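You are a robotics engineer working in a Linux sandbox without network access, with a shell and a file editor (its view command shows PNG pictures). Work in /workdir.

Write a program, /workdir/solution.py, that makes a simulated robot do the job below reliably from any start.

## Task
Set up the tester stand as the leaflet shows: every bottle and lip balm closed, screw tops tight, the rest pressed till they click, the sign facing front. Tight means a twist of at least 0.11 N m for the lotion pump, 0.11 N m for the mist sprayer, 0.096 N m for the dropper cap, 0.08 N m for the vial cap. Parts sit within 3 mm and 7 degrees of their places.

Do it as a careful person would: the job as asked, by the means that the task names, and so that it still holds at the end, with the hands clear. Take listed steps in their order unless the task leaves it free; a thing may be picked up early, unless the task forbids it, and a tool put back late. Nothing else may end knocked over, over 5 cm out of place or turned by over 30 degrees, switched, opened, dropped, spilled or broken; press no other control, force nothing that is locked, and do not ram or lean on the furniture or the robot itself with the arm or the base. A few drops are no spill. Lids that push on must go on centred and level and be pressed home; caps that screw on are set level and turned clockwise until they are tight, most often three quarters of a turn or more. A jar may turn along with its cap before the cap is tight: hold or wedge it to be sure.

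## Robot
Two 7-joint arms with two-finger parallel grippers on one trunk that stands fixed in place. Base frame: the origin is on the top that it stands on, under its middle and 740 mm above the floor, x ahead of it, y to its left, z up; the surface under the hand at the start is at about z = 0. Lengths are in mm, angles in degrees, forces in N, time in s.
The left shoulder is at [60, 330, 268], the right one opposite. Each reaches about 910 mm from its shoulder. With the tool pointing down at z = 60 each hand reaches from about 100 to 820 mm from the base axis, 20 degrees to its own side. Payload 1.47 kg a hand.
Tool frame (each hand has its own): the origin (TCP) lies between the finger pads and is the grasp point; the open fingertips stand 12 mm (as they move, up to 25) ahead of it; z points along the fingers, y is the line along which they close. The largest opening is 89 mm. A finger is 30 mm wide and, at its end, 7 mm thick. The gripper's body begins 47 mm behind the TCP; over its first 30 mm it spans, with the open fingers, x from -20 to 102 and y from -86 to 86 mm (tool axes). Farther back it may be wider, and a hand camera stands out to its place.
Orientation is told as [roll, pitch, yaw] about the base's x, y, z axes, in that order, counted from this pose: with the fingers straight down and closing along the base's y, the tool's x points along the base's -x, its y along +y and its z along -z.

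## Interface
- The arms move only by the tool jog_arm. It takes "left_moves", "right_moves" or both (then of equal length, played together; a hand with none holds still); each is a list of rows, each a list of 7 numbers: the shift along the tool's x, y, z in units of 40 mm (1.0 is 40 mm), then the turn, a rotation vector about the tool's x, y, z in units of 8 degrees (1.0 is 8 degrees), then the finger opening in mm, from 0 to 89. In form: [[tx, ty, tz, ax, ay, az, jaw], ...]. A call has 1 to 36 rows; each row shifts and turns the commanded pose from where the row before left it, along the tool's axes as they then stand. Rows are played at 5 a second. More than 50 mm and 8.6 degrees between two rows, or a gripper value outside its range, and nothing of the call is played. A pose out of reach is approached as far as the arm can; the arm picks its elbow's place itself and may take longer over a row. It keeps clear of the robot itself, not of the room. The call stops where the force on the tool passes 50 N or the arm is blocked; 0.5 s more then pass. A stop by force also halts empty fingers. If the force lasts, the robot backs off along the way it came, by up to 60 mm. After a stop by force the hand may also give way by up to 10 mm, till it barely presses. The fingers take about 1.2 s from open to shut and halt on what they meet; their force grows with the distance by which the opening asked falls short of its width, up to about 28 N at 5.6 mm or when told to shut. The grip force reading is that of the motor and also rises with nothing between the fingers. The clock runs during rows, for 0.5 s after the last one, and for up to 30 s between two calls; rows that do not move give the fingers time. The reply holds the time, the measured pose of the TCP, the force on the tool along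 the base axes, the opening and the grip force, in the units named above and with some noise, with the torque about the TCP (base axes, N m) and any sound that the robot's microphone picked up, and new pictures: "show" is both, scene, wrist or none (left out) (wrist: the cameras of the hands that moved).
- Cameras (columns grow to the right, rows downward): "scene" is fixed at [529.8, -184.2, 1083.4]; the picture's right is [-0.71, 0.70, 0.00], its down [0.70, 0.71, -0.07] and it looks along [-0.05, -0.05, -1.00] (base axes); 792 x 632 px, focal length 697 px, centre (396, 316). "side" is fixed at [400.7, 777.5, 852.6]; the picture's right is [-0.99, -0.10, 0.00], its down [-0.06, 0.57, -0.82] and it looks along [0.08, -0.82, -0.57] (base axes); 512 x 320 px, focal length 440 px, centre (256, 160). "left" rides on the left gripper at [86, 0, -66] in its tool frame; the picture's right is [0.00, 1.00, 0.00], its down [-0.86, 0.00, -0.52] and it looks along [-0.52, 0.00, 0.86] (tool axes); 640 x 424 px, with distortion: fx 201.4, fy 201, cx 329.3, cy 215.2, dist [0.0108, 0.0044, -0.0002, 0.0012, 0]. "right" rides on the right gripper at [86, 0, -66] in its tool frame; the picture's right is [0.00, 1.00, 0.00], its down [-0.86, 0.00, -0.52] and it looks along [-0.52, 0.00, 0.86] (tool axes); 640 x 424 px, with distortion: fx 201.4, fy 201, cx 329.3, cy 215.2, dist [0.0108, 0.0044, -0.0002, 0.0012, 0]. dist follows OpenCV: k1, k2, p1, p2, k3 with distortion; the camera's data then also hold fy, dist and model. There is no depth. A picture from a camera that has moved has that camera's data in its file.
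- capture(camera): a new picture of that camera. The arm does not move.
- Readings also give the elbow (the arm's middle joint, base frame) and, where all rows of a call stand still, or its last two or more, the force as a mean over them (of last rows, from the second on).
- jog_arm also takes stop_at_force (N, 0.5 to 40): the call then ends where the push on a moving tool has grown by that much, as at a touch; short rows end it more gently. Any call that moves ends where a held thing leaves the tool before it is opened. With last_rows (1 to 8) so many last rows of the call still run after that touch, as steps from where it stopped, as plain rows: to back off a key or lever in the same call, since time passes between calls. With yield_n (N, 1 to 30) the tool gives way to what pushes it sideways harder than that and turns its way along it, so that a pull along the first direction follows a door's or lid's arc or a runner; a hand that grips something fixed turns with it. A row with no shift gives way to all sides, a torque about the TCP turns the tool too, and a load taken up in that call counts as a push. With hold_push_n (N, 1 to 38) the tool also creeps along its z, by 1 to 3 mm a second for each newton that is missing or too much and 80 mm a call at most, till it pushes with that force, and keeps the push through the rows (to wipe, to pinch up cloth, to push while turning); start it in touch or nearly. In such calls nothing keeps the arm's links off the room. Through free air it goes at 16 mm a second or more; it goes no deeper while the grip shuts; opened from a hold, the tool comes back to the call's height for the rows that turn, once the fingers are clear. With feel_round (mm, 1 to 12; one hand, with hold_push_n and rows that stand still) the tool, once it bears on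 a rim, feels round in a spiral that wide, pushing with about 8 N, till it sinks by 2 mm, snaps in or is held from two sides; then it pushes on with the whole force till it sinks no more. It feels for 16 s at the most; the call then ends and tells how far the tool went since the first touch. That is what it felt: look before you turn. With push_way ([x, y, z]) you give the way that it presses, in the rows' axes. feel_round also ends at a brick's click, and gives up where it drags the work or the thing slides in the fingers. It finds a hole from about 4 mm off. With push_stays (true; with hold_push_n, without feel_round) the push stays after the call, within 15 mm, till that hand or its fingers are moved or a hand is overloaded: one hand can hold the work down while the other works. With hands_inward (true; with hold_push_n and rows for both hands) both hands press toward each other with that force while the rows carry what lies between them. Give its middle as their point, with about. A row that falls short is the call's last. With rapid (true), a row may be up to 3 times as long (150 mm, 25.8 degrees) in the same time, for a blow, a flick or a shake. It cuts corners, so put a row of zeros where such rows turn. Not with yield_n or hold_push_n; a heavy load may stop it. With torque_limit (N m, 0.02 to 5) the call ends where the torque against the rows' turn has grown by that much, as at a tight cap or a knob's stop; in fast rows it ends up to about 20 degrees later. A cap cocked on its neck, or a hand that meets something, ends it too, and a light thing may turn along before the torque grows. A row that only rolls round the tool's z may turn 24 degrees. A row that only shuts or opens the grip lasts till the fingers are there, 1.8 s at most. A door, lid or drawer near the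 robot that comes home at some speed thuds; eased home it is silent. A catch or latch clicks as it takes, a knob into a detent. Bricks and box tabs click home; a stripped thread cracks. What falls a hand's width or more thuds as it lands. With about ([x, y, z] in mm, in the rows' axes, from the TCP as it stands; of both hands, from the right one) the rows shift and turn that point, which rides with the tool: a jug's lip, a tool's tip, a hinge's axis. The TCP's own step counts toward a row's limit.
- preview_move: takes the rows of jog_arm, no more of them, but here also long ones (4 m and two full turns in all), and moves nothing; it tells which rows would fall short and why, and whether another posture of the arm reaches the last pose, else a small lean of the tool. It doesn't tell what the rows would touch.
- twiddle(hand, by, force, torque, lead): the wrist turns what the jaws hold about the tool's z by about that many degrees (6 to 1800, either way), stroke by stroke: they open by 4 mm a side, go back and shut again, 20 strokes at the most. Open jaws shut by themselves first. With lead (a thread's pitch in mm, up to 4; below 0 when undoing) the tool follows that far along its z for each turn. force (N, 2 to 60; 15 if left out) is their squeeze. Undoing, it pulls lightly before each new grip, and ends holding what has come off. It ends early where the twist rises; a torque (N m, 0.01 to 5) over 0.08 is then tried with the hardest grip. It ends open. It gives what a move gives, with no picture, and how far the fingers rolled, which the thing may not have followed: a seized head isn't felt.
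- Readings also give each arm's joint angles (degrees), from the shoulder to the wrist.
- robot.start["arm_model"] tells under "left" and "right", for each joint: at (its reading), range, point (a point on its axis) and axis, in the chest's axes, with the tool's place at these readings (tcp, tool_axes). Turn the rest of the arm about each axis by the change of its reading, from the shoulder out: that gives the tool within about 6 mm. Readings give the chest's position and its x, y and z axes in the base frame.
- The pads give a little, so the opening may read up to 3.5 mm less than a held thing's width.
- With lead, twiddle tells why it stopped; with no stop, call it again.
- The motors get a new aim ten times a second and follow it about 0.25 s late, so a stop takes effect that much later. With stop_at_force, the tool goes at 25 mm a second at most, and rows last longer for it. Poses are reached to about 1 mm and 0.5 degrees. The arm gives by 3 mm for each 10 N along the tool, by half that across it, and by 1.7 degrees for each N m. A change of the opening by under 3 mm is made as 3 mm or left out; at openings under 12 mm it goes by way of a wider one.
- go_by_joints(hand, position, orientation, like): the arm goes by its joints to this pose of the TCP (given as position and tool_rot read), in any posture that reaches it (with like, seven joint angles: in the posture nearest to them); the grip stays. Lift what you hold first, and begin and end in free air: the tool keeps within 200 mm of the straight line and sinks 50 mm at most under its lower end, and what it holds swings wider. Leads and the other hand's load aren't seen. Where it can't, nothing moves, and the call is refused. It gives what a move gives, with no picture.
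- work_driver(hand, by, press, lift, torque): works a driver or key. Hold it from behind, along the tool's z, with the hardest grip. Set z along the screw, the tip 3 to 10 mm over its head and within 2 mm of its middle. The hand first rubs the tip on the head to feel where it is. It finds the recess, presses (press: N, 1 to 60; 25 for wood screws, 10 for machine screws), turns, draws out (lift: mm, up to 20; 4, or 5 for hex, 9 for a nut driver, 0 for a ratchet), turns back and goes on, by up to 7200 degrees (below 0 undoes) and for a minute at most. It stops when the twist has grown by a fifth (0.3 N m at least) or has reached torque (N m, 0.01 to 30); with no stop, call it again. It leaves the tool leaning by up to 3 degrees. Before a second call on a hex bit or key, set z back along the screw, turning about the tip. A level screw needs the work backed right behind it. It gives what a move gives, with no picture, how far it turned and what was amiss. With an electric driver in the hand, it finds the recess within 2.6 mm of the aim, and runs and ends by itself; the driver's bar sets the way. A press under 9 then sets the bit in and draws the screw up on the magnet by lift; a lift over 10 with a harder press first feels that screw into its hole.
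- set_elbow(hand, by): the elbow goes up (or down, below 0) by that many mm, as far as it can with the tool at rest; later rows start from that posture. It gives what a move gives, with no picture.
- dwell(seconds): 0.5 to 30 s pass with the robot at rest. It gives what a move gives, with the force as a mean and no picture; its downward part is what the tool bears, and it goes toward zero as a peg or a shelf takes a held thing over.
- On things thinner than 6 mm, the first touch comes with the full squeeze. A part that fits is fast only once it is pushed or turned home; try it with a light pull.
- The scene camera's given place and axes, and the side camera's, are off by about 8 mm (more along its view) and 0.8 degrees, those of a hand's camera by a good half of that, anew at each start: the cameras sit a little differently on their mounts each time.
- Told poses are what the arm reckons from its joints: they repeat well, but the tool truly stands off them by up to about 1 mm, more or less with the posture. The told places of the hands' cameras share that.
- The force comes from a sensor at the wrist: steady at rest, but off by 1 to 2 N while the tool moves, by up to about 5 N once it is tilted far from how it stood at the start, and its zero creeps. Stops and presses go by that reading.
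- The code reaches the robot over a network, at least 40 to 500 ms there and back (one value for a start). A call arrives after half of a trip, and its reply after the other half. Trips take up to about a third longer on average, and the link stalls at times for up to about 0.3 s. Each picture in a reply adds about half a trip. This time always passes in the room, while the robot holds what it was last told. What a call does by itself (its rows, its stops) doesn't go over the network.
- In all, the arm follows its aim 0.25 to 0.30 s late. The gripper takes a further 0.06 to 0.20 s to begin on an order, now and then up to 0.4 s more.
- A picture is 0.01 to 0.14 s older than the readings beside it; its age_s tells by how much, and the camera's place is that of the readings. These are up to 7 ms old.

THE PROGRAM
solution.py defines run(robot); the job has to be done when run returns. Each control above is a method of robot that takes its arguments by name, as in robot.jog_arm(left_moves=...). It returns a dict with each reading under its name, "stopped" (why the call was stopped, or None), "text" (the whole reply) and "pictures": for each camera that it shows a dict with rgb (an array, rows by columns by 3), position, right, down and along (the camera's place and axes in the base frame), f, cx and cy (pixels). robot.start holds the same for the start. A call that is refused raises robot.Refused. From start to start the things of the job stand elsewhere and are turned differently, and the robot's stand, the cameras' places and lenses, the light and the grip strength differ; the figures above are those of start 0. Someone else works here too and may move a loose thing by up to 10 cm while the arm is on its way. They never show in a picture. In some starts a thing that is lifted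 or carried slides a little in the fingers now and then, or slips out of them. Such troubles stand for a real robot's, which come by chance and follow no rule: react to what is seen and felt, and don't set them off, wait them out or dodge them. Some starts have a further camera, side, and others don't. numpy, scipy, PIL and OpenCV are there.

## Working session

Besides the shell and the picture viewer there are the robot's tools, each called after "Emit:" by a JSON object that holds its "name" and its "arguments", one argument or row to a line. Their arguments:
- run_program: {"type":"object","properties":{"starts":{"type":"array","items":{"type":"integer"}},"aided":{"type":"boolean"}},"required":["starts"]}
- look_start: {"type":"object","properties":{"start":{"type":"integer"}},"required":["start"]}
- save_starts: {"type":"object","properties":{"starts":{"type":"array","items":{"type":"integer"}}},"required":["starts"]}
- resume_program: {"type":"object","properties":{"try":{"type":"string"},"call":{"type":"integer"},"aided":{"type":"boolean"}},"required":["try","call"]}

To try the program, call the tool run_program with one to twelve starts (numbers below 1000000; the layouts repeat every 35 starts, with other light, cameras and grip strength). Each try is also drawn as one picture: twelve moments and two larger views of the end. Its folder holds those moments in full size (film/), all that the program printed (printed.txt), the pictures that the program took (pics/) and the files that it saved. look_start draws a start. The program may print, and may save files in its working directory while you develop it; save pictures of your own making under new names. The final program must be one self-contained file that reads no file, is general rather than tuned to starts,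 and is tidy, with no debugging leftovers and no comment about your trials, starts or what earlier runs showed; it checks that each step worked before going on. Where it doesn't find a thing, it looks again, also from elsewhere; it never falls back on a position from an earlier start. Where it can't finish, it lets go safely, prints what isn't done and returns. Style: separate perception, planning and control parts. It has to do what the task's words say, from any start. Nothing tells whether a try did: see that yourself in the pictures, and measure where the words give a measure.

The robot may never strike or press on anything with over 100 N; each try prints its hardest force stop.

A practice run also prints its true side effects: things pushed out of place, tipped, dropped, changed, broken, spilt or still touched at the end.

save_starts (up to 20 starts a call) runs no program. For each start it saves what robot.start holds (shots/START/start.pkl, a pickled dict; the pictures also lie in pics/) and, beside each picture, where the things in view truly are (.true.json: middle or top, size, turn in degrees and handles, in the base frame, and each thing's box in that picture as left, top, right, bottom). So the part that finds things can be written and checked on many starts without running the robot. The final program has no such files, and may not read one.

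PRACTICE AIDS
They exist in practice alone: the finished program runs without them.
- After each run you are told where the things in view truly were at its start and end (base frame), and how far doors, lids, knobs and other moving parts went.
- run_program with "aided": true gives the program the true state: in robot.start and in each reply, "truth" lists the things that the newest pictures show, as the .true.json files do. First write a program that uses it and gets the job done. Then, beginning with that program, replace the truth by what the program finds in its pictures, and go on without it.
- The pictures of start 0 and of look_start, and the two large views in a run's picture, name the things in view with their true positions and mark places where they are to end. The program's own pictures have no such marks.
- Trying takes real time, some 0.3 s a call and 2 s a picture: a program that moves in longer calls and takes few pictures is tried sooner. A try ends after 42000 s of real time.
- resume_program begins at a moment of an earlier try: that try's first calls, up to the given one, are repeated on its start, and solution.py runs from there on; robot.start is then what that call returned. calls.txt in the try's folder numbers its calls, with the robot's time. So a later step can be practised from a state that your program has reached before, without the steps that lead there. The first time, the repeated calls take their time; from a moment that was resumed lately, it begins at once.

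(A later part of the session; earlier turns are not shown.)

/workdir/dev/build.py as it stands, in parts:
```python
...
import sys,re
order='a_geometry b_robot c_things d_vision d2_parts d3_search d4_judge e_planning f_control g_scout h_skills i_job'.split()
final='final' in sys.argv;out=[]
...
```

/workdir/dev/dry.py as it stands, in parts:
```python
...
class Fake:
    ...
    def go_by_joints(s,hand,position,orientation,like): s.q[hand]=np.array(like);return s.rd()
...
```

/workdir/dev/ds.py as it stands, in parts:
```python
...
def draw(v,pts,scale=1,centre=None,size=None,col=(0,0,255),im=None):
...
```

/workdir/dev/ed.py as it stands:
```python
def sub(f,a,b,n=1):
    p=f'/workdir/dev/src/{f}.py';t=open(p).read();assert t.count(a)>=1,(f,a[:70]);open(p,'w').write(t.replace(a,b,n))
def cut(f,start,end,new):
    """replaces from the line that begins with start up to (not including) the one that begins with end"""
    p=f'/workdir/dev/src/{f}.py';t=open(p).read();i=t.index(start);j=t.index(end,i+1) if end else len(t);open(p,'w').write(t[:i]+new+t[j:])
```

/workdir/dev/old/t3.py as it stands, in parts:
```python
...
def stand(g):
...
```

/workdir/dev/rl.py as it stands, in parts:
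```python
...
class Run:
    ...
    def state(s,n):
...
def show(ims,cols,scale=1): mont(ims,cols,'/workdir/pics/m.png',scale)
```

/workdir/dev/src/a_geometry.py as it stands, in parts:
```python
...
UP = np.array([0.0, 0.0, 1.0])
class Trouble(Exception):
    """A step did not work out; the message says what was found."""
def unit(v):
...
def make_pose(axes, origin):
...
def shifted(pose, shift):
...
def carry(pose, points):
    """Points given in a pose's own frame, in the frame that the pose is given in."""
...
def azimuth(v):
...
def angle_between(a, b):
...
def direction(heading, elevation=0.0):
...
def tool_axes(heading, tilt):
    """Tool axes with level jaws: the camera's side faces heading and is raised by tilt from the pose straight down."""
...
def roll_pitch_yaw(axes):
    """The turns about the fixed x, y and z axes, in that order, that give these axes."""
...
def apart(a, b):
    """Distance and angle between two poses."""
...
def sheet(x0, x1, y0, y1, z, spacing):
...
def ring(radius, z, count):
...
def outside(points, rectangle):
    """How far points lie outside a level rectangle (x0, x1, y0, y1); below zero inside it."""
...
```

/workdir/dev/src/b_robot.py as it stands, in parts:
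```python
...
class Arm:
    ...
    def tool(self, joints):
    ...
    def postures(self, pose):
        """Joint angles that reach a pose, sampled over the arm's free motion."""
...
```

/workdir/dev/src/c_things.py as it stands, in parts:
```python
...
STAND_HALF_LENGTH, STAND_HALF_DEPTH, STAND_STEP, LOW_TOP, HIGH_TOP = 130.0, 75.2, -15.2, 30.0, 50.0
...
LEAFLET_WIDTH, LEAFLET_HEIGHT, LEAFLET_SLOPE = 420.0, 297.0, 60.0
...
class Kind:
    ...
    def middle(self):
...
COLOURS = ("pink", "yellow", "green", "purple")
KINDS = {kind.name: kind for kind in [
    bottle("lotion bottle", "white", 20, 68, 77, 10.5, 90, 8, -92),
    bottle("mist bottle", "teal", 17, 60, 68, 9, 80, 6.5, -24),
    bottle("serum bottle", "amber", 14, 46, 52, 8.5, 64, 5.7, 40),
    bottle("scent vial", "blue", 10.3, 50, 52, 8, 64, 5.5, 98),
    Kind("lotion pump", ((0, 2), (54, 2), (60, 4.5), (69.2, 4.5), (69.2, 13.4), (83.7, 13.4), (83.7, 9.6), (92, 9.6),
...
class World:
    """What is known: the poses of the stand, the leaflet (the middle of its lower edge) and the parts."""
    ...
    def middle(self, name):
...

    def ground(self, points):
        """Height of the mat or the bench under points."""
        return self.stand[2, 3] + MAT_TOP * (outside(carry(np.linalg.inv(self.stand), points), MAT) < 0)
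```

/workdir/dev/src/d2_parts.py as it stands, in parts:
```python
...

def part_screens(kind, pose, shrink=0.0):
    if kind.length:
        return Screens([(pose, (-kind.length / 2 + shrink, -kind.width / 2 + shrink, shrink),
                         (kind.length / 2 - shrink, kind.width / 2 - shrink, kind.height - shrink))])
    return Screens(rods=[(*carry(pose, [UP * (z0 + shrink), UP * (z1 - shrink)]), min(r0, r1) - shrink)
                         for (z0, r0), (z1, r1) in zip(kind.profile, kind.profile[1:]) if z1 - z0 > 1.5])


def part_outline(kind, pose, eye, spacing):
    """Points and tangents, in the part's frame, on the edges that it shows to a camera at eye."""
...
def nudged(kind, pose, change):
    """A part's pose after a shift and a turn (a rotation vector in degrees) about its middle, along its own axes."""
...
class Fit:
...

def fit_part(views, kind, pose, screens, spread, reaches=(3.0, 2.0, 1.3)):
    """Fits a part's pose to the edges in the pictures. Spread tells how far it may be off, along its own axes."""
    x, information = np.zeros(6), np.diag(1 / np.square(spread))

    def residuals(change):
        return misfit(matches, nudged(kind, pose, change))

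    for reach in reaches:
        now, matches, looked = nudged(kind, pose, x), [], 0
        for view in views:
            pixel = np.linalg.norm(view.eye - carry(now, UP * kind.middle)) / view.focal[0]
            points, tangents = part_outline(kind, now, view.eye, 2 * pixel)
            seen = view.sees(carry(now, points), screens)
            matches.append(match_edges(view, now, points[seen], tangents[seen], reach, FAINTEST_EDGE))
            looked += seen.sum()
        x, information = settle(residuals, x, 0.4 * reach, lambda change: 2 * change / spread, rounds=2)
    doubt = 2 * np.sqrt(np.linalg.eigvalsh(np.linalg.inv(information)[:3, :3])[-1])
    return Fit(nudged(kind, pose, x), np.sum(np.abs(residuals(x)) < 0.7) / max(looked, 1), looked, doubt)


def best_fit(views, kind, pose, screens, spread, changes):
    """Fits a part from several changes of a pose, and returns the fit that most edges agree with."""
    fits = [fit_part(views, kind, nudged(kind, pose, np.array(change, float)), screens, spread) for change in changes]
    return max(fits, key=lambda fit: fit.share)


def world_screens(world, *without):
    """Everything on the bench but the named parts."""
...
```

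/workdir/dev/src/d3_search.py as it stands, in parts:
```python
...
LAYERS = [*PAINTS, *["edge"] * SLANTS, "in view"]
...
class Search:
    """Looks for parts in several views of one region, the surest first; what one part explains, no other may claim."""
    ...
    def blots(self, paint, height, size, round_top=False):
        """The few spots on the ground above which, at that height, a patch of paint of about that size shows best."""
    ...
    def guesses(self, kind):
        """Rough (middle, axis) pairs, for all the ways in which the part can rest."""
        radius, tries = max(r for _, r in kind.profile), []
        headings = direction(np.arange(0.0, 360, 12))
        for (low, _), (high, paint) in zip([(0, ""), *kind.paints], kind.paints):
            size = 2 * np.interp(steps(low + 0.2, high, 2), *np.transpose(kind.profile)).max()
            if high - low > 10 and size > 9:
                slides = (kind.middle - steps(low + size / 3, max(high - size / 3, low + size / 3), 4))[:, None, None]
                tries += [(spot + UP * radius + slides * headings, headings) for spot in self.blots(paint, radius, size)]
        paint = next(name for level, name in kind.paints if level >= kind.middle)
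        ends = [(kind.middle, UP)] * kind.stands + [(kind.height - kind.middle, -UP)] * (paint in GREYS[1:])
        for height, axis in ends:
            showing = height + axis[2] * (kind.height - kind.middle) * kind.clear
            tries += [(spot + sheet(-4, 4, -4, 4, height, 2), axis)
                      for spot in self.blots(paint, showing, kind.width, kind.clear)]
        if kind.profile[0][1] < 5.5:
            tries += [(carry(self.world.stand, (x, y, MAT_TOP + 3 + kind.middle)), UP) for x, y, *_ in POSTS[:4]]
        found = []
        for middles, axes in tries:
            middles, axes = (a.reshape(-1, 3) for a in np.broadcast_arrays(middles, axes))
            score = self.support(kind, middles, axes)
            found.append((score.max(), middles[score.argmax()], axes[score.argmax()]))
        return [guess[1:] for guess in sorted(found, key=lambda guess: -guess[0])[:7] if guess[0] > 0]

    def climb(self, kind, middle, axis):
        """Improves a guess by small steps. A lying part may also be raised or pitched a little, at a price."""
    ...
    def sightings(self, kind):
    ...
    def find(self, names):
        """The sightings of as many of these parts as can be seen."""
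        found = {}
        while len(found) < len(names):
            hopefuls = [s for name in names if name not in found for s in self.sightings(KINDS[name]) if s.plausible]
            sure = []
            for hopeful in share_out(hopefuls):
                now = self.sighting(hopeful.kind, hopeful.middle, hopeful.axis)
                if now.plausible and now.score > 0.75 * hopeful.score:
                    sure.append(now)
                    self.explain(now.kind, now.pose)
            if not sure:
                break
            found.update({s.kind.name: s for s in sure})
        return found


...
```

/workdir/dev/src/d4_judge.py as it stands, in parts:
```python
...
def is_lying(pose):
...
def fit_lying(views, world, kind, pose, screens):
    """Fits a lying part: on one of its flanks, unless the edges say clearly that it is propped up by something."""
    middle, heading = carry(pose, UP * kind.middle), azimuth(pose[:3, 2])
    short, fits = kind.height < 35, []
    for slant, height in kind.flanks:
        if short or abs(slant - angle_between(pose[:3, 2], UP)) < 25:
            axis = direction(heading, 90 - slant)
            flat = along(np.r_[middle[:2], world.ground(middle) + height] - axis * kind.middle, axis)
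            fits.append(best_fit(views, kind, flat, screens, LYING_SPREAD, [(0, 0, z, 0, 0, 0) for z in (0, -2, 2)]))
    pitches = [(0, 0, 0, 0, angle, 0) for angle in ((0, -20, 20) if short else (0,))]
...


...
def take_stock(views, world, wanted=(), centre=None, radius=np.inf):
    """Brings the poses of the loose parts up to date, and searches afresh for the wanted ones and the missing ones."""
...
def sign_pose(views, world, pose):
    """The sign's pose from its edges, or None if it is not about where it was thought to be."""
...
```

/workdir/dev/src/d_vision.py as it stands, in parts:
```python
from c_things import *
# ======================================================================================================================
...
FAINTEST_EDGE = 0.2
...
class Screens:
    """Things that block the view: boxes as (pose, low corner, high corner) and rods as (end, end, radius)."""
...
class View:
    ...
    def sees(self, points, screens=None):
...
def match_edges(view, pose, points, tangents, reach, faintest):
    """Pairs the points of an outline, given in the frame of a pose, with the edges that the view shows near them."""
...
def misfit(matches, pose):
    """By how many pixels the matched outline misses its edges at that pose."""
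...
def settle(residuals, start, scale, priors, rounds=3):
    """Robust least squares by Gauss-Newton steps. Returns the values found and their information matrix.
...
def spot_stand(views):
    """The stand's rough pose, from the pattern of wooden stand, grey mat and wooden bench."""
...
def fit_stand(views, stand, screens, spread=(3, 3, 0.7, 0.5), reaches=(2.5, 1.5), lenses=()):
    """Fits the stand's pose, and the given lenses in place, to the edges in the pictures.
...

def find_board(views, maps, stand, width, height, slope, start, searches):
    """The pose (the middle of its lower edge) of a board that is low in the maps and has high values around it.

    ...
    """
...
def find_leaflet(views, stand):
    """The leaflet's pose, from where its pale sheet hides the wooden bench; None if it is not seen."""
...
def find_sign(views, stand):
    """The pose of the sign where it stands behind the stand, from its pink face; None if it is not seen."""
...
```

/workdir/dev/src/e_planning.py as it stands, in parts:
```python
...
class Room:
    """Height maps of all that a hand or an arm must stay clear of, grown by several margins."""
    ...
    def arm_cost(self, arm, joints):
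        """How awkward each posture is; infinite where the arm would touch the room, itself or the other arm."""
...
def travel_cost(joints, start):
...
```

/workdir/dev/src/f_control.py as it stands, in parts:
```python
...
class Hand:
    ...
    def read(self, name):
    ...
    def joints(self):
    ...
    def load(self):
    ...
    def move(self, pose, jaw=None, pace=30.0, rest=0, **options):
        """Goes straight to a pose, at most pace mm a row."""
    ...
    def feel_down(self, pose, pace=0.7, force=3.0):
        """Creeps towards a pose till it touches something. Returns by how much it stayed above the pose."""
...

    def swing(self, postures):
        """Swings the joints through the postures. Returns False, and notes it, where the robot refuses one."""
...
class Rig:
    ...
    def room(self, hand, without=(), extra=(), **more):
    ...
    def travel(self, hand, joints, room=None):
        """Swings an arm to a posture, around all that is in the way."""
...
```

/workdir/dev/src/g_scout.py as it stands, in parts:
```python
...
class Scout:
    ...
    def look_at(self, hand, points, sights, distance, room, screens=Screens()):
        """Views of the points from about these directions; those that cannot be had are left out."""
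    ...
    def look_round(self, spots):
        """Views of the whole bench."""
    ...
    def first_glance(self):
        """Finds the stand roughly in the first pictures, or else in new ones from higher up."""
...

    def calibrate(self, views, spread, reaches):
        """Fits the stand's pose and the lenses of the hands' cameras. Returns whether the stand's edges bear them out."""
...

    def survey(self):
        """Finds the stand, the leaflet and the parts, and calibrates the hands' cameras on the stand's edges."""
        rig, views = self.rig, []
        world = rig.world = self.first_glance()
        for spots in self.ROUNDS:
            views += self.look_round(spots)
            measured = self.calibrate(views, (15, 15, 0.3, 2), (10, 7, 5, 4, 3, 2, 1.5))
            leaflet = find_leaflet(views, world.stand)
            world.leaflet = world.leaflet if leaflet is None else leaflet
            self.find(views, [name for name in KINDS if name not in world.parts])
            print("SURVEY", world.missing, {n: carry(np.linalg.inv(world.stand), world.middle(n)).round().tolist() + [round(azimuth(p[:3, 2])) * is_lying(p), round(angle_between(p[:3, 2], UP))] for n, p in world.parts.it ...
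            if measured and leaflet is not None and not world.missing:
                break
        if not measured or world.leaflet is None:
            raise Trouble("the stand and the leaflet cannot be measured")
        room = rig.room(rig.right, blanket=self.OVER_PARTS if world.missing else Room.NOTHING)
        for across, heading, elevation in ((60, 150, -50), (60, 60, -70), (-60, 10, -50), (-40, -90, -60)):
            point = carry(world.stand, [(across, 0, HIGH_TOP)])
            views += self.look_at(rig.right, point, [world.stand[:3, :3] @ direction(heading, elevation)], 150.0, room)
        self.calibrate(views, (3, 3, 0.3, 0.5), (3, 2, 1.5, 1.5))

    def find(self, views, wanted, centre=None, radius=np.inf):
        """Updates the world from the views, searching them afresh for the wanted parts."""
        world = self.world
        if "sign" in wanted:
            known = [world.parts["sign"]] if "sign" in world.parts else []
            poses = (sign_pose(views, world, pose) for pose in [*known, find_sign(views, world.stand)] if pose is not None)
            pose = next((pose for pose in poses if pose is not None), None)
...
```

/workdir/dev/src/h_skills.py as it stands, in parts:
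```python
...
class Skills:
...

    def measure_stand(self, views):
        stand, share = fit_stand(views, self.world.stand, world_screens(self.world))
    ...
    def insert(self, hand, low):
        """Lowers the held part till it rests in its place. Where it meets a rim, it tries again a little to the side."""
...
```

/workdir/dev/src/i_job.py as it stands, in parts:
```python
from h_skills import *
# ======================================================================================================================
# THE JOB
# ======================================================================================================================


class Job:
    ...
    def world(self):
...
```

Emit:
{"name": "resume_program", "arguments": {
  "try": "024_start8",
  "call": 196
}}

```text
start 8: the program ran to its end; ended at 333 s after 13 calls; force stops 0; side effects: testers lotion pump is still touched; picture: runs/025_start8/film.png
truly, at the start (base frame, mm): lotion bottle middle [591.0, -527.0, 53.0], turned 135.0 degrees; mist bottle middle [640.0, -593.0, 48.0], turned 46.0 degrees; serum bottle middle [683.0, -618.0, 40.0], turned 135.0 degrees; scent vial middle [772.0, -476.0, 40.0], turned 158.0 degrees; lip balm tube middle [622.0, -442.0, 38.0], turned -37.0 degrees; lip balm tube middle [656.0, -276.0, 38.0], turned 83.0 degrees; lip balm tube middle [794.0, -400.0, 38.0], turned 4.0 degrees; lip balm tube middle [724.0, -371.0, 38.0], turned -23.0 degrees; header sign middle [432.0, -417.0, 63.0], turned 135.0 degrees; lotion pump middle [270.0, -320.0, 14.0], turned 10.0 degrees; wide clear cover middle [480.0, -135.0, 22.0], turned -132.0 degrees; mist sprayer middle [274.0, -218.0, 60.0], turned 135.0 degrees; slim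 clear cover middle [374.0, 2.0, 19.0], turned -12.0 degrees; dropper cap middle [186.0, -244.0, 12.0], turned 169.0 degrees; roller insert middle [145.0, -131.0, 8.0], turned 126.0 degrees; vial cap middle [433.0, -65.0, 19.0], turned 115.0 degrees
truly, at the end (base frame, mm): lotion bottle middle [570.0, -409.0, 79.0], turned 135.0 degrees; mist bottle middle [520.0, -361.0, 74.0], turned 68.0 degrees; serum bottle middle [476.0, -316.0, 66.0], turned 163.0 degrees; scent vial middle [435.0, -275.0, 66.0], turned 128.0 degrees; lip balm tube middle [622.0, -442.0, 38.0], turned -37.0 degrees; lip balm tube middle [656.0, -276.0, 38.0], turned 83.0 degrees; lip balm tube middle [794.0, -400.0, 38.0], turned 4.0 degrees; lip balm tube middle [723.0, -371.0, 38.0], turned -23.0 degrees; header sign middle [431.0, -417.0, 63.0], turned 135.0 degrees; lotion pump middle [541.0, -146.0, 233.0], turned 53.0 degrees; wide clear cover middle [480.0, -135.0, 22.0], turned -132.0 degrees; mist sprayer middle [274.0, -218.0, 60.0], turned 135.0 degrees; slim clear cover middle [374.0, 0.0, 19.0], turned -98.0 degrees; dropper cap middle [186.0, -244.0, 12.0], turned 169.0 degrees; roller insert middle [145.0, -131.0, 8.0], turned 126.0 degrees; vial cap middle [431.0, -66.0, 19.0], turned -157.0 degrees
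Not done: lotion pump, mist sprayer, dropper cap, roller insert, wide cover, slim cover, vial cap, pink tube, yellow tube, green tube, purple tube, pink cap, yellow cap, green cap, purple cap, sign.
CPU 1 WALL 18 calls 13
```

```bash
cd /workdir/runs; cut -c1-150 025_start8/out.txt
```

```text
at [ 93.7 -16.  -40.2 136.1  90.9 -37.5 -69.3]
target [  53.2   27.7  -39.5  111.2   26.7   51.9 -136. ] legs 1
#1 go_by_joints REFUSED it found no way there; nothing moved {'hand': 'right', 'position': [558.4000000000001, -163.19999999999993, 87.99999999999991]
direct False
#2 322s R go_by_j dq1 q[89,-11,-39,134,85,-28,-76]  p[522.7,-77.8,322.5] r[2,59,-157] F[1.4,-0.3,-0.2] M[0.030,0.100,0.130] w26.8 g28 
0.1 [ 89.6 -11.6 -40.1 133.6  84.5 -28.6 -76. ] 172 [522.6 -77.1 321.8] True 1.0
#3 324s R go_by_j dq1 q[86,-7,-41,131,78,-20,-83]  p[544.6,-56.5,321.4] r[18,57,-132] F[1.4,-0.3,0.0] M[0.020,0.120,0.120] w26.8 g28 
0.2 [ 85.6  -7.3 -40.1 131.1  78.1 -19.6 -82.6] 176 [544.8 -55.9 321.6] True 1.0
#4 325s R go_by_j dq4 q[86,-3,-44,130,68,-11,-86]  p[563.0,-39.3,313.6] r[30,51,-112] F[1.3,-0.3,0.4] M[0.000,0.170,0.130] w26.8 g27 
0.3 [ 81.5  -2.9 -40.  128.6  71.6 -10.7 -89.3] 181 [562.7 -38.9 312.9] True 4.0
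#5 326s R go_by_j dq6 q[83,2,-46,126,66,-1,-96]  p[576.3,-28.1,295.1] r[36,42,-98] F[0.8,-1.2,0.7] M[0.070,0.140,0.190] w26.8 g28 
0.4 [ 77.5   1.5 -39.9 126.1  65.2  -1.7 -96. ] 184 [576.4 -27.9 295. ] True 6.0
#6 327s R go_by_j dq6 q[80,7,-46,123,61,8,-104]  p[586.0,-24.3,268.6] r[37,32,-86] F[0.9,-0.3,0.6] M[0.000,0.140,0.110] w26.8 g28 
0.5 [  73.4    5.9  -39.9  123.6   58.8    7.2 -102.7] 187 [586.  -24.8 268.6] True 6.0
#7 328s R go_by_j dq0 q[70,10,-40,121,52,16,-109]  p[591.0,-30.7,235.2] r[34,23,-78] F[0.7,-0.6,0.6] M[0.020,0.120,0.100] w26.8 g29 
0.6 [  69.4   10.2  -39.8  121.2   52.4   16.2 -109.3] 189 [591.1 -31.3 235.2] True 0.0
#8 329s R go_by_j dq3 q[63,14,-37,119,45,24,-115]  p[591.4,-48.3,196.7] r[29,14,-69] F[0.6,-0.4,0.3] M[0.010,0.110,0.060] w26.8 g28 
0.7 [  65.3   14.6  -39.7  118.7   46.    25.1 -116. ] 190 [591.5 -48.5 197.2] True 3.0
#9 330s R go_by_j dq3 q[59,18,-37,116,38,33,-122]  p[585.7,-77.1,157.5] r[21,8,-61] F[0.5,-0.6,0.2] M[0.070,0.080,0.060] w26.8 g28 
0.8 [  61.3   19.   -39.7  116.2   39.6   34.  -122.7] 190 [586.4 -76.9 157.8] True 3.0
#10 331s R go_by_j dq2 q[55,23,-37,114,31,43,-128]  p[575.7,-115.9,120.5] r[11,4,-53] F[0.1,-0.2,0.0] M[0.020,-0.020,0.010] w26.8 g28 
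0.9 [  57.2   23.4  -39.6  113.7   33.1   43.  -129.3] 189 [ 575.4 -115.6  120.3] True 2.0
#11 go_by_joints REFUSED it found no way there; nothing moved {'hand': 'right', 'position': [495.6831760206375, -100.91057992970988, 314.8745709311534
back False
target [  43.6   13.   -29.7   98.7   10.3   72.3 -124. ] legs 1
#12 333s R go_by_j dq1 q[43,13,-29,99,10,72,-124]  p[558.5,-162.9,249.8] r[0,4,-45] F[0.0,-0.6,0.1] M[0.070,-0.030,0.000] w26.8 g28 
direct True
#13 go_by_joints REFUSED it found no way there; nothing moved {'hand': 'right', 'position': [495.6831760206375, -100.91057992970988, 314.8745709311534
back False
Not done: lotion pump, mist sprayer, dropper cap, roller insert, wide cover, slim cover, vial cap, pink tube, yellow tube, green tube, purple tube, pi
CPU 1 WALL 18 calls 13
```

```bash
cd /workdir/dev; python - <<'E'
from ed import *
cut('f_control','    def swing(self, postures):','''

# ======================================================================================================================
# CONTROL: both arms''','''    def swing_to(self, joints):
        """Swings the joints to a posture; in two halves, if the robot refuses the whole. Returns whether it got there."""
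        pose = self.arm.tool(joints)
        angles = roll_pitch_yaw(pose[:3, :3] @ tool_axes(180.0, 0.0).T)
        try:
            self.reading = self.robot.go_by_joints(hand=self.side, position=pose[:3, 3].tolist(),
                                                   orientation=angles.tolist(), like=joints.tolist())
        except self.robot.Refused:
            if np.abs(joints - self.joints).max() > 20:
                return self.swing_to((self.joints + joints) / 2) and self.swing_to(joints)
            self.arm.refused.append(joints)
            return False
        if self.stopped:
            raise Trouble(f"the {self.side} arm was stopped on its way ({self.stopped})")
        return True

    def swing(self, postures):
        return all(map(self.swing_to, postures))
''')
E
cat > x1.py <<'E'
def experiment(job):
    rig=job.rig;h=rig.right;room=rig.room(h);rng=np.random.default_rng(1)
    def err(p):
        e=np.linalg.inv(p)@h.pose;f=carry(h.pose,[0,0,50])-carry(p,[0,0,50])
        return f"{f[0]:5.1f}{f[1]:5.1f}{f[2]:5.1f} a{apart(p,h.pose)[1]:.1f}"
    for S,head,tilt in (((40,16,260),55,0),((-90,-43,240),200,0),((98,16,260),260,75),((-92,16,260),-130,5)):
        pose=make_pose(tool_axes(head,tilt),carry(job.world.stand,np.array(S,float)))
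        Q=h.arm.postures(pose);q=Q[(room.arm_cost(h.arm,Q)+travel_cost(Q,h.joints)).argmin()];rig.travel(h,q);print('POSTURE',h.joints)
        for t in range(3):
            p=shifted(pose,np.r_[rng.normal(0,1.2,2),-20]);o=[]
            h.move(shifted(p,UP*7));o.append(err(shifted(p,UP*7)))
            for z in (5,3,1.5):
                h.move(shifted(p,UP*z),pace=1.0 if t==2 else 30,rest=2*(t==1));o.append(err(shifted(p,UP*z)))
            h.feel_down(shifted(p,-UP*4));o.append(err(shifted(p,-UP*4)))
            print(t,' | '.join(o))
E
python build.py x1.py
```

```text
2720 lines
```

Emit:
{"name": "resume_program", "arguments": {
  "try": "024_start8",
  "call": 196
}}

```text
start 8: the program ran to its end; ended at 414 s after 71 calls; force stops 0; side effects: testers lotion pump is still touched; picture: runs/026_start8/film.png
truly, at the start (base frame, mm): lotion bottle middle [591.0, -527.0, 53.0], turned 135.0 degrees; mist bottle middle [640.0, -593.0, 48.0], turned 46.0 degrees; serum bottle middle [683.0, -618.0, 40.0], turned 135.0 degrees; scent vial middle [772.0, -476.0, 40.0], turned 158.0 degrees; lip balm tube middle [622.0, -442.0, 38.0], turned -37.0 degrees; lip balm tube middle [656.0, -276.0, 38.0], turned 83.0 degrees; lip balm tube middle [794.0, -400.0, 38.0], turned 4.0 degrees; lip balm tube middle [724.0, -371.0, 38.0], turned -23.0 degrees; header sign middle [432.0, -417.0, 63.0], turned 135.0 degrees; lotion pump middle [270.0, -320.0, 14.0], turned 10.0 degrees; wide clear cover middle [480.0, -135.0, 22.0], turned -132.0 degrees; mist sprayer middle [274.0, -218.0, 60.0], turned 135.0 degrees; slim clear cover middle [374.0, 2.0, 19.0], turned -12.0 degrees; dropper cap middle [186.0, -244.0, 12.0], turned 169.0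 degrees; roller insert middle [145.0, -131.0, 8.0], turned 126.0 degrees; vial cap middle [433.0, -65.0, 19.0], turned 115.0 degrees
truly, at the end (base frame, mm): lotion bottle middle [570.0, -409.0, 79.0], turned 135.0 degrees; mist bottle middle [520.0, -361.0, 74.0], turned 68.0 degrees; serum bottle middle [476.0, -316.0, 66.0], turned 163.0 degrees; scent vial middle [435.0, -275.0, 66.0], turned 128.0 degrees; lip balm tube middle [622.0, -442.0, 38.0], turned -37.0 degrees; lip balm tube middle [656.0, -276.0, 38.0], turned 83.0 degrees; lip balm tube middle [794.0, -400.0, 38.0], turned 4.0 degrees; lip balm tube middle [723.0, -371.0, 38.0], turned -23.0 degrees; header sign middle [431.0, -417.0, 63.0], turned 135.0 degrees; lotion pump middle [556.0, -426.0, 219.0], turned 132.0 degrees; wide clear cover middle [480.0, -135.0, 22.0], turned -132.0 degrees; mist sprayer middle [274.0, -218.0, 60.0], turned 135.0 degrees; slim clear cover middle [374.0, 0.0, 19.0], turned -98.0 degrees; dropper cap middle [186.0, -244.0, 12.0], turned 169.0 degrees; roller insert middle [145.0, -131.0, 8.0], turned 126.0 degrees; vial cap middle [431.0, -66.0, 19.0], turned -157.0 degrees
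Not done: lotion pump, mist sprayer, dropper cap, roller insert, wide cover, slim cover, vial cap, pink tube, yellow tube, green tube, purple tube, pink cap, yellow cap, green cap, purple cap, sign.
CPU 1 WALL 110 calls 71
```

```bash
cd /workdir/runs; grep -v '^#' 026_start8/out.txt | cut -c1-150
```

```text
POSTURE [ 65.4 -21.6 -55.9 123.  -19.1  70.4 -37.1]
0   0.3  0.6  0.1 a0.3 |  -0.2  0.0 -0.0 a0.4 |   0.0  0.5  0.4 a0.5 |  -0.1 -0.2 -0.5 a0.3 |   0.3 -0.5  0.4 a0.3
1   0.0  0.1  0.1 a0.5 |   0.1  0.7 -0.4 a0.2 |  -0.5 -0.6  0.5 a0.2 |  -0.1  0.3  0.1 a0.2 |   0.1  0.1 -0.2 a0.3
2  -0.1 -0.6  0.5 a0.3 |   0.6  0.7 -0.8 a0.4 |   0.1  0.0  0.2 a0.4 |  -0.2 -0.0 -0.0 a0.4 |   0.2 -0.5 -0.0 a0.3
POSTURE [ 28.7  18.7 -37.9  95.5  12.3  69.8 147.8]
0  -0.3  0.3  0.5 a0.4 |  -0.6 -0.4 -0.6 a0.5 |  -0.1  0.5  0.4 a0.5 |   0.2 -0.9 -0.6 a0.3 |   0.1  0.9  0.6 a0.3
1  -0.5 -0.5 -0.4 a0.5 |  -0.1  0.3  0.4 a0.5 |   0.3  0.0 -0.3 a0.4 |   0.2 -0.1  0.2 a0.4 |   0.2 -0.0 -0.3 a0.2
2  -0.4 -0.1  0.3 a0.3 |  -0.1 -0.2 -0.0 a0.4 |   0.4  0.0 -0.2 a0.4 |   0.3  0.2  0.1 a0.3 |   0.1  0.1  0.2 a0.4
POSTURE [ 54.9  20.3 -20.  108.4 -42.5 110.4 140.3]
0  -0.3  0.1  0.4 a0.5 |  -0.2 -0.1  0.2 a0.3 |   0.1  0.0 -0.2 a0.2 |   0.1  0.3 -0.1 a0.6 |  -0.4 -0.1 -0.5 a0.4
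1  -0.1  0.1  0.5 a0.3 |   0.3  0.2  0.1 a0.4 |  -0.1 -0.1 -0.0 a0.3 |  -0.2  0.0  0.3 a0.4 |   0.6 -0.3 -0.1 a0.4
2  -0.4 -0.7 -0.4 a0.5 |   0.1 -0.1 -0.2 a0.3 |   0.3  0.1  0.8 a0.7 |   0.2  0.2 -0.4 a0.2 |   0.0  0.4 -0.3 a0.2
POSTURE [ 21.8  11.5 -31.7  99.    1.8  73.5 120. ]
0   0.0  0.2 -0.7 a0.3 |  -0.3  0.4  0.2 a0.2 |   0.4  0.2 -0.3 a0.3 |  -0.9 -0.7  0.3 a0.5 |   0.6 -0.3  0.3 a0.2
1  -0.6 -0.5  0.1 a0.3 |   0.5  0.6 -0.1 a0.3 |   0.1 -0.1 -0.5 a0.3 |   0.0 -0.2  0.2 a0.4 |   0.1  0.0  0.9 a0.3
2   0.3  0.4 -0.3 a0.3 |   0.1 -0.2  0.4 a0.2 |   0.3  0.1 -0.1 a0.3 |   0.2 -0.0 -0.0 a0.3 |  -0.1 -0.3 -0.2 a0.3
Not done: lotion pump, mist sprayer, dropper cap, roller insert, wide cover, slim cover, vial cap, pink tube, yellow tube, green tube, purple tube, pi
CPU 1 WALL 110 calls 71
```

```bash
cd /workdir/dev; python - <<'E'
from ed import *
# calibration from several starts
sub('d_vision','''def find_board(views''','''def measure_stand(views, world, lenses):
    """Fits the stand's pose, and the lenses in place, from all around its rough place. Returns the best fit_stand()."""
    rough, fits = spot_stand(views), []
    for centre in [world.stand] + ([] if rough is None else [rough]):
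        for offset in np.vstack([np.zeros(3), ring(10, 0, 5)]):
            for lens in lenses:
                lens[:] = 0
            fit = fit_stand(views, shifted(centre, offset), world_screens(world), (15, 15, 0.3, 2), (10, 7, 5, 4, 3, 2, 1.5), lenses)
            fits.append((fit, np.copy(lenses)))
    best, values = max(fits, key=lambda entry: entry[0][1])
    for lens, value in zip(lenses, values):
        lens[:] = value
    return best


def find_board(views''')
E
python - <<'E'
import sys;sys.path.insert(0,'/workdir/dev')
from ed import *
t=open('/workdir/dev/src/d_vision.py').read()
i=t.index('def measure_stand(');j=t.index('def find_board(');body=t[i:j];open('/workdir/dev/src/d_vision.py','w').write(t[:i]+t[j:])
body=body.replace('def measure_stand(','def fit_stand_afresh(').replace("world_screens(world), (15, 15, 0.3, 2), (10, 7, 5, 4, 3, 2, 1.5), lenses)","screens, (15, 15, 0.3, 2), (10, 7, 5, 4, 3, 2, 1.5),\n                            lenses)").replace("(views, world, lenses)","(views, stand, screens, lenses)").replace("[world.stand]","[stand]")
sub('d_vision','def find_board(',body+'def find_board(')
cut('g_scout','    def calibrate(self','    def find(self','''    def survey(self):
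        """Finds the stand, the leaflet and the parts, and calibrates the hands' cameras on the stand's edges."""
        rig, views = self.rig, []
        world, lenses = self.first_glance(), [hand.lens for hand in rig.hands]
        rig.world = world
        for spots in self.ROUNDS:
            views += self.look_round(spots)
            world.stand, share = fit_stand_afresh(views, world.stand, world_screens(world), lenses)
            print("CALIBRATE", f"{share:.2f}", world.stand[:3, 3], *[lens.round(2).tolist() for lens in lenses])  # DEBUG
            leaflet = find_leaflet(views, world.stand)
            world.leaflet = world.leaflet if leaflet is None else leaflet
            self.find(views, [name for name in KINDS if name not in world.parts])
            print("SURVEY", world.missing, {n: carry(np.linalg.inv(world.stand), world.middle(n)).round().tolist() + [round(azimuth(p[:3, 2])) * int(is_lying(p)), round(angle_between(p[:3, 2], UP))] for n, p in world.parts.items()})  # DEBUG
            if share > 0.5 and leaflet is not None and not world.missing:
                break
        if share < 0.4 or world.leaflet is None:
            raise Trouble("the stand and the leaflet cannot be measured")
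        room = rig.room(rig.right, blanket=self.OVER_PARTS if world.missing else Room.NOTHING)
        for across, heading, elevation in ((60, 150, -50), (60, 60, -70), (-60, 10, -50), (-40, -90, -60)):
            point = carry(world.stand, [(across, 0, HIGH_TOP)])
            views += self.look_at(rig.right, point, [world.stand[:3, :3] @ direction(heading, elevation)], 150.0, room)
        world.stand, share = fit_stand(views, world.stand, world_screens(world), (3, 3, 0.3, 0.5), (3, 2, 1.5, 1.5), lenses)
        print("CALIBRATE", f"{share:.2f}", world.stand[:3, 3], *[lens.round(2).tolist() for lens in lenses])  # DEBUG

''')
sub('g_scout','''        world = self.world
        if "sign" in wanted:''','''        world = self.world
        if not views:
            return
        if "sign" in wanted:''')
sub('c_things','''    def ground(self''','''    def under_leaflet(self, point):
        if self.leaflet is None:
            return False
        return outside(carry(np.linalg.inv(self.leaflet), point), (-LEAFLET_WIDTH / 2, LEAFLET_WIDTH / 2, 0, 300)) < 0

    def ground(self''')
sub('d3_search','''            hopefuls = [s for name in names if name not in found for s in self.sightings(KINDS[name]) if s.plausible]
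''','''            hopefuls = [s for name in names if name not in found for s in self.sightings(KINDS[name])
                        if s.plausible and not self.world.under_leaflet(s.middle)]
''')
# swell
cut('d2_parts','def fit_part(','def best_fit(','''def fit_part(views, kind, pose, screens, spread, reaches=(3.0, 2.0, 1.3)):
    """Fits a part's pose to the edges in the pictures. Spread tells how far it may be off, along its own axes.

    Blur and glare make a part look a little stouter or slimmer; that is fitted too, lest it be taken for distance.
    """
    x, spread = np.zeros(7), np.r_[spread, 0.0 if kind.length else STOUTNESS_SPREAD] + 1e-3

    def residuals(change):
        stouter = [(view, points + change[6] * unit(points * [1, 1, 0]), *edges) for view, points, *edges in matches]
        return misfit(stouter, nudged(kind, pose, change[:6]))

    for reach in reaches:
        now, matches, looked = nudged(kind, pose, x[:6]), [], 0
        for view in views:
            pixel = np.linalg.norm(view.eye - carry(now, UP * kind.middle)) / view.focal[0]
            points, tangents = part_outline(kind, now, view.eye, 2 * pixel)
            seen = view.sees(carry(now, points), screens)
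            matches.append(match_edges(view, now, points[seen], tangents[seen], reach, FAINTEST_EDGE))
            looked += seen.sum()
        x, information = settle(residuals, x, 0.4 * reach, lambda change: 2 * change / spread, rounds=2)
    doubt = 2 * np.sqrt(np.linalg.eigvalsh(np.linalg.inv(information)[:3, :3])[-1])
    return Fit(nudged(kind, pose, x[:6]), np.sum(np.abs(residuals(x)) < 0.7) / max(looked, 1), looked, doubt)


''')
sub('d2_parts','''

def part_screens(''','''
STOUTNESS_SPREAD = 0.25


def part_screens(''')
sub('d4_judge','[(0, 0, z, 0, 0, 0) for z in (0, -2, 2)]))','slides))')
sub('d4_judge','''    short, fits = kind.height < 35, []
''','''    short, fits = kind.height < 35, []
    slides = [(0, 0, z, 0, 0, 0) for z in ((0, -2, 2) if short else (0, -3, 3, -6, 6))]
''')
E
cat > u5.py <<'E'
"""re-runs the survey offline, and saves the world"""
from rl import *
NAMES={'header sign':'sign','wide clear cover':'wide cover','slim clear cover':'slim cover'}
def truth(s):
    T=[]
    for c in('scene','left','right','side'):
        f=f'/workdir/shots/{s%35}/pics/000_{c}.true.json'
        if os.path.exists(f): T+=[t for t in json.load(open(f))['things'] if all(np.linalg.norm(np.array(t['centre'])-u['centre'])>8 for u in T)]
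    return T
def compare(w,s):
    out=[];T=truth(s)
    for n,p in w.parts.items():
        if n.endswith(' cap') and n.split()[0] in COLOURS: continue
        c=carry(p,UP*KINDS[n].height/2);cand=[t for t in T if NAMES.get(t['name'],t['name'])==('lip balm tube' if 'tube' in n else n)]
        if not cand: out.append(f'{n}:?');continue
        t=min(cand,key=lambda t:np.linalg.norm(t['centre']-c));d=np.linalg.norm(t['centre']-c);a=abs(t['tilt']-angle_between(p[:3,2],UP))
        if d>2.5 or a>8: out.append(f'{n}:{d:.0f}mm {a:.0f}deg')
    return out
if __name__=='__main__':
  for run in sys.argv[1:]:
    s=int(run.split('start')[1]);R=Run(run);w,_=R.state(R.ns[0]);V=[R.view(n) for n in R.ns[:8]];t=time.process_time();L=[R.lens['left'],R.lens['right']]
    w.stand,sh=fit_stand_afresh(V,w.stand,world_screens(w),L);w.leaflet=find_leaflet(V,w.stand);t1=time.process_time()-t
    p=find_sign(V,w.stand);w.parts['sign']=sign_pose(V,w,p);take_stock(V,w,[n for n in KINDS if n!='sign'])
    print(run,w.stand[:3,3],round(sh,2),f'{t1:.0f}s {time.process_time()-t:.0f}s',w.missing,compare(w,s),flush=True)
    pickle.dump(dict(vars(w)),open(f'/workdir/dev/worlds/{s%35}.pkl','wb'))
E
mkdir -p worlds; (python u5.py 024_start1 024_start2 024_start3 & python u5.py 024_start4 024_start5 024_start8 023_start0; wait)
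```

```text
024_start4 [ 515.8 -332.5   -0.1] 0.86 14s 35s {'lotion bottle'} []
024_start1 [ 480.5 -296.5   -0.1] 0.84 14s 39s set() ['vial cap:5mm 0deg', 'lotion bottle:33mm 90deg']
024_start5 [ 514.8 -331.4   -0. ] 0.7 10s 33s {'lotion pump'} ['scent vial:6mm 9deg', 'wide cover:3mm 90deg', 'slim cover:5mm 0deg', 'roller insert:3mm 0deg']
024_start2 [ 517.8 -331.9    0. ] 0.84 14s 38s set() ['dropper cap:3mm 0deg', 'serum bottle:3mm 4deg']
024_start8 [ 516.6 -333.    -0.2] 0.78 11s 31s set() ['roller insert:1mm 17deg', 'serum bottle:3mm 0deg', 'slim cover:4mm 0deg']
024_start3 [ 516.2 -332.6   -0.1] 0.83 11s 32s set() ['lotion pump:3mm 1deg', 'yellow tube:34mm 97deg']Traceback (most recent call last):
  File "/workdir/dev/u5.py", line 21, in <module>
    s=int(run.split('start')[1]);R=Run(run);w,_=R.state(R.ns[0]);V=[R.view(n) for n in R.ns[:8]];t=time.process_time();L=[R.lens['left'],R.lens['right']]
                                                ~~~~~~~^^^^^^^^^
  File "/workdir/dev/rl.py", line 38, in state
    st=s.states[max(k for k in s.states if k<=n)];w=World(**pickle.loads(pickle.dumps(st['world'])))
                ~~~^^^^^^^^^^^^^^^^^^^^^^^^^^^^^
ValueError: max() iterable argument is empty
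```

```bash
cd /workdir/dev; cat > u6.py <<'E'
from u5 import *
ims=[]
for run,name in (('024_start1','lotion bottle'),('024_start4','lotion bottle'),('024_start3','yellow tube'),('024_start5','lotion pump')):
    s=int(run.split('start')[1]);R=Run(run);_=R.state(R.ns[12]);w=World(**pickle.load(open(f'worlds/{s}.pkl','rb')));V=[R.view(n) for n in R.ns[:8]];k=KINDS[name]
    fit_stand(V,w.stand,Screens(),(1,1,.3,.3),(10,7,5,3,2),[R.lens['left'],R.lens['right']])
    T=[t for t in truth(s) if t['name']==('lip balm tube' if 'tube' in name else name)]
    t=min(T,key=lambda t:np.linalg.norm(t['centre']-w.middle(name))) if name in w.parts else T[0];c=np.array(t['centre'],float)
    S=Search(V,w,[('sign',w.parts['sign'])]);print(run,name,carry(np.linalg.inv(w.stand),c),t['tilt'])
    for g in sorted(S.sightings(k),key=lambda g:-g.worth)[:3]+([S.climb(k,c+UP*(k.middle-k.height/2),UP)] if t['tilt']<10 else []): print('   ',g.middle-c,g.axis,round(g.score),round(g.area),round(g.worth))
    best=sorted(range(8),key=lambda i:np.linalg.norm(V[i].eye-c))[:2]
    for i in best:
        im=draw(V[i],c[None],2,c,120);e=S.evidence[i];v=copy(V[i]);o=np.clip(128+3*e.odds[LAYERS.index(k.paints[-1][1] if 'lotion' in name else 'yellow')].astype(int),0,255).astype(np.uint8);v.rgb=np.dstack([o]*3)
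        ims+=[im,draw(v,c[None],2,c,120)]
show(ims,4)
E
python u6.py
```

```text
024_start1 lotion bottle [-195.2   65.8   53.1] 0
    [ -0.2  -6.8 -27.2] [ 0.1  1.  -0.1] 3440 5181 2284
    [-394.9  118.9  -33.1] [-0.8 -0.6  0. ] 1978 1961 1995
    [-131.  -208.2  -33.6] [-0.3 -0.9  0.1] 425 361 499
    [ 0.  0. 12.] [0. 0. 1.] 31018 5189 185417
024_start4 lotion bottle [-170.2   96.3   53.1] 0
    [-111.3 -143.1  -33.1] [0.7 0.7 0. ] 440 46 4179
    [-0.8 -0.8 12. ] [0. 0. 1.] 26177 5175 132408
024_start3 yellow tube [-116.9  126.9   38.1] 0
    [-17.5  -1.  -20.8] [ 1.  -0.1 -0.1] 320 320 319
    [1.7 5.1 5.9] [0. 0. 1.] 413 992 172
    [-29.4   0.4 -19.6] [-1.   0.1 -0.1] -198 363 -107
    [-0.8 -1.5  6. ] [0. 0. 1.] 2561 791 8292
024_start5 lotion pump [352.5 -57.4  13. ] 90
    [-24.    5.5   0.4] [-1.   0.2 -0.1] 10045 3261 30944
    [  49.7 -532.9    0.4] [0.7 0.7 0. ] 61 0 3690
    [  98.5 -569.6    0.4] [0.9 0.3 0. ] 100 9 1078
```

View /workdir/pics/m.png

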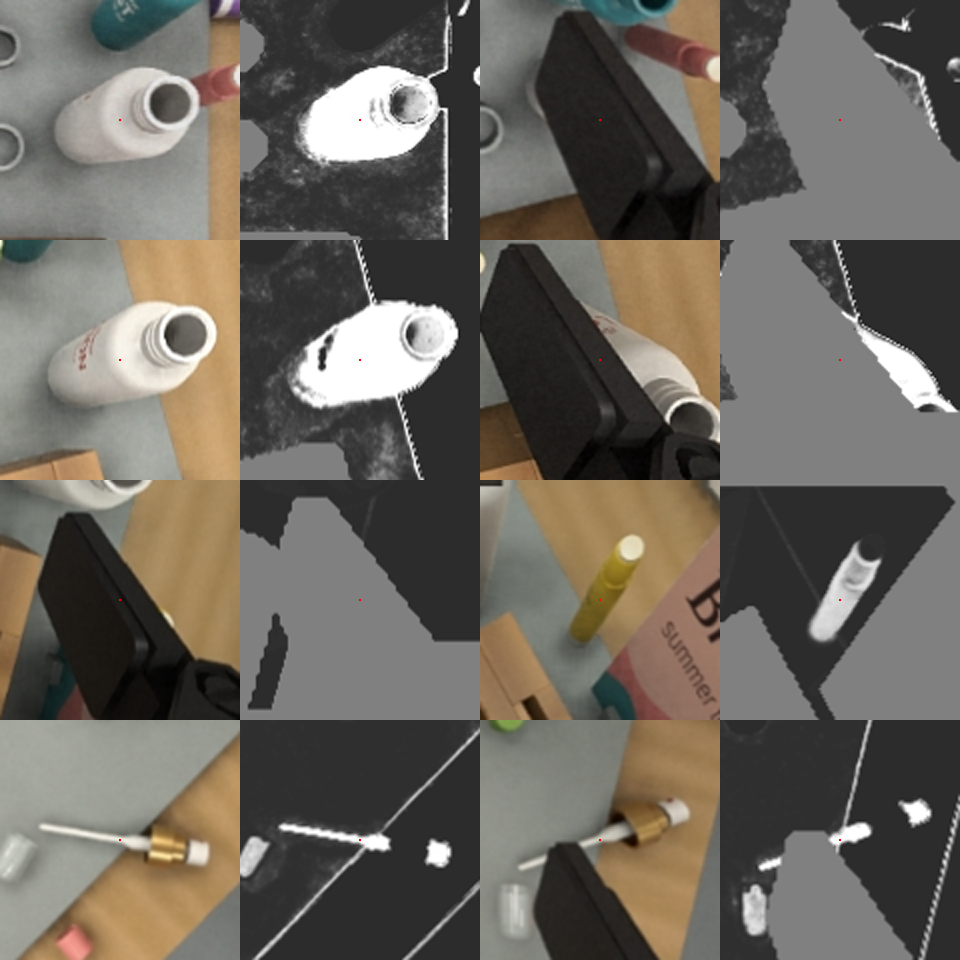

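```bash
cd /workdir/dev; grep -n -A20 'def blots' src/d3_search.py; cat > u7.py <<'E'
from u5 import *
for run,name in (('024_start1','lotion bottle'),('024_start4','lotion bottle'),('024_start3','yellow tube')):
    s=int(run.split('start')[1]);R=Run(run);_=R.state(R.ns[12]);w=World(**pickle.load(open(f'worlds/{s}.pkl','rb')));V=[R.view(n) for n in R.ns[:8]];k=KINDS[name]
    fit_stand(V,w.stand,Screens(),(1,1,.3,.3),(10,7,5,3,2),[R.lens['left'],R.lens['right']])
    T=[t for t in truth(s) if t['name']==('lip balm tube' if 'tube' in name else name)]
    t=min(T,key=lambda t:np.linalg.norm(t['centre']-w.middle(name))) if name in w.parts else T[0];c=np.array(t['centre'],float)
    S=Search(V,w,[('sign',w.parts['sign'])]);print(name,(S.blots(name.split()[0].replace('lotion','white'),k.middle,k.width)-c)[:,:2].round().tolist())
E
python u7.py
```

```text
263:    def blots(self, paint, height, size, round_top=False):
264-        """The few spots on the ground above which, at that height, a patch of paint of about that size shows best."""
265-        points = self.grid + np.float32(UP * height)
266-
267-        face = outline = 0
268-        for evidence in self.evidence:
269-            pixels, weight = evidence.view.project(points), np.float32(evidence.weight(points))
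270-            face += weight * evidence.look_up(LAYERS.index(paint), pixels)
271-            if round_top:
272-                outline += weight * np.max([evidence.look_up(EDGE + k, pixels) for k in range(SLANTS)], 0)
273-        total = cv2.GaussianBlur(face, (0, 0), size / 4 / self.CELL)
274-        if round_top:
275-            hoop = bell(np.hypot(*np.indices((19, 19)) - 9) * self.CELL, size / 2, 1.0)
276-            outline = cv2.filter2D(outline, -1, hoop / hoop.sum())
277-            total = np.minimum(0.5 * total, np.maximum(outline, 0)) + outline
278-        peaks = np.flatnonzero((total == cv2.dilate(total, np.ones((9, 9)))) & (total != 0))
279-        return self.grid.reshape(-1, 3)[peaks[np.argsort(-total.ravel()[peaks])[:8]]].astype(float)
280-
281-    def guesses(self, kind):
282-        """Rough (middle, axis) pairs, for all the ways in which the part can rest."""
283-        radius, tries = max(r for _, r in kind.profile), []
lotion bottle [[2.0, 16.0], [-403.0, 135.0], [-277.0, 525.0], [-122.0, 91.0], [-88.0, -158.0], [-189.0, 101.0], [-154.0, 207.0], [-560.0, 455.0]]
lotion bottle [[4.0, 12.0], [-68.0, 77.0], [-120.0, 100.0], [-107.0, 381.0], [-102.0, -169.0], [-273.0, 45.0], [-192.0, 642.0], [-95.0, 545.0]]
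yellow tube [[2.0, 8.0], [-88.0, 480.0], [-205.0, 356.0], [-187.0, 240.0], [-235.0, 287.0], [-281.0, 333.0], [212.0, -44.0], [136.0, 32.0]]
```

```bash
cd /workdir/dev; python - <<'E'
from ed import *
sub('d3_search','''            showing = height + axis[2] * (kind.height - kind.middle) * kind.clear
            tries += [(spot + sheet(-4, 4, -4, 4, height, 2), axis)
''','''            showing, span = kind.height * (1 + axis[2] * kind.clear) / 2, max(4, kind.height / 6)
            tries += [(spot + sheet(-span, span, -span, span, height, max(span / 4, 2)), axis)
''')
E
cat > u7.py <<'E'
from u5 import *
import d3_search
R=Run('024_start5');w,_=R.state(R.ns[0]);V=[R.view(n) for n in R.ns[:8]];L=[R.lens['left'],R.lens['right']]
for off in [np.zeros(3),*ring(10,0,5)]:
    for l in L:l[:]=0
    p,sh=fit_stand(V,shifted(w.stand,off),world_screens(w),(15,15,.3,2),(10,7,5,4,3,2,1.5),L);print(p[:3,3],round(sh,2),L[0][:3],L[1][:3],end='')
    p,sh=fit_stand(V,p,world_screens(w),(15,15,.3,2),(4,3,2,1.5),L);print(p[:3,3],round(sh,2),L[0][:3],L[1][:3])
E
python u7.py;(python u5.py 024_start1 024_start3 & python u5.py 024_start4 024_start5; wait)
```

```text
[ 516.5 -332.6   -0.1] 0.68 [ 0.2  1.  -3.4] [-1.9 -7.4  4. ][ 516.5 -332.6   -0.1] 0.68 [-0.2  0.8 -4.2] [-1.9 -7.4  4. ]
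[ 517.1 -332.7   -0. ] 0.66 [-2.1 -1.7 -2.4] [-2.8 -7.9  2.6][ 516.6 -332.6   -0.1] 0.67 [-1.8 -1.8 -2.3] [-1.8 -7.4  4. ]
[ 515.5 -330.4   -0. ] 0.67 [ 1.9 -1.  -5.3] [-1.6 -3.9  2.7][ 516.7 -332.4   -0.1] 0.68 [ 1.  -2.2 -7. ] [-1.7 -7.4  4. ]
[ 514.8 -331.4   -0. ] 0.7 [-4.2 -1.1 -5. ] [-1.  -5.1  2.9][ 514.9 -331.6   -0.1] 0.7 [-3.9 -1.3 -5.2] [-1.2 -5.3  3. ]
[ 509.1 -333.2    0. ] 0.2 [ 1.6  2.1 -0.4] [-0.5 -0.7  1.8][ 509.2 -333.     0. ] 0.2 [ 1.3  2.2 -0.7] [-0.4 -0.7  1.8]
[ 524.2 -338.3   -0. ] 0.16 [-2.8  1.3 -1. ] [ 0.9 -0.1 -3.2][ 524.3 -338.1   -0. ] 0.17 [-3.2  1.3 -1.6] [ 0.6  1.3 -3.2]
024_start4 [ 515.8 -332.5   -0.1] 0.86 10s 29s set() []
024_start1 [ 480.5 -296.5   -0.1] 0.84 12s 32s set() ['vial cap:5mm 0deg']
024_start5 [ 514.8 -331.4   -0. ] 0.7 13s 32s {'lotion pump'} ['scent vial:6mm 9deg', 'wide cover:3mm 90deg', 'slim cover:5mm 0deg', 'roller insert:3mm 0deg']
024_start3 [ 516.2 -332.6   -0.1] 0.83 13s 31s set() ['lotion pump:3mm 1deg']
```

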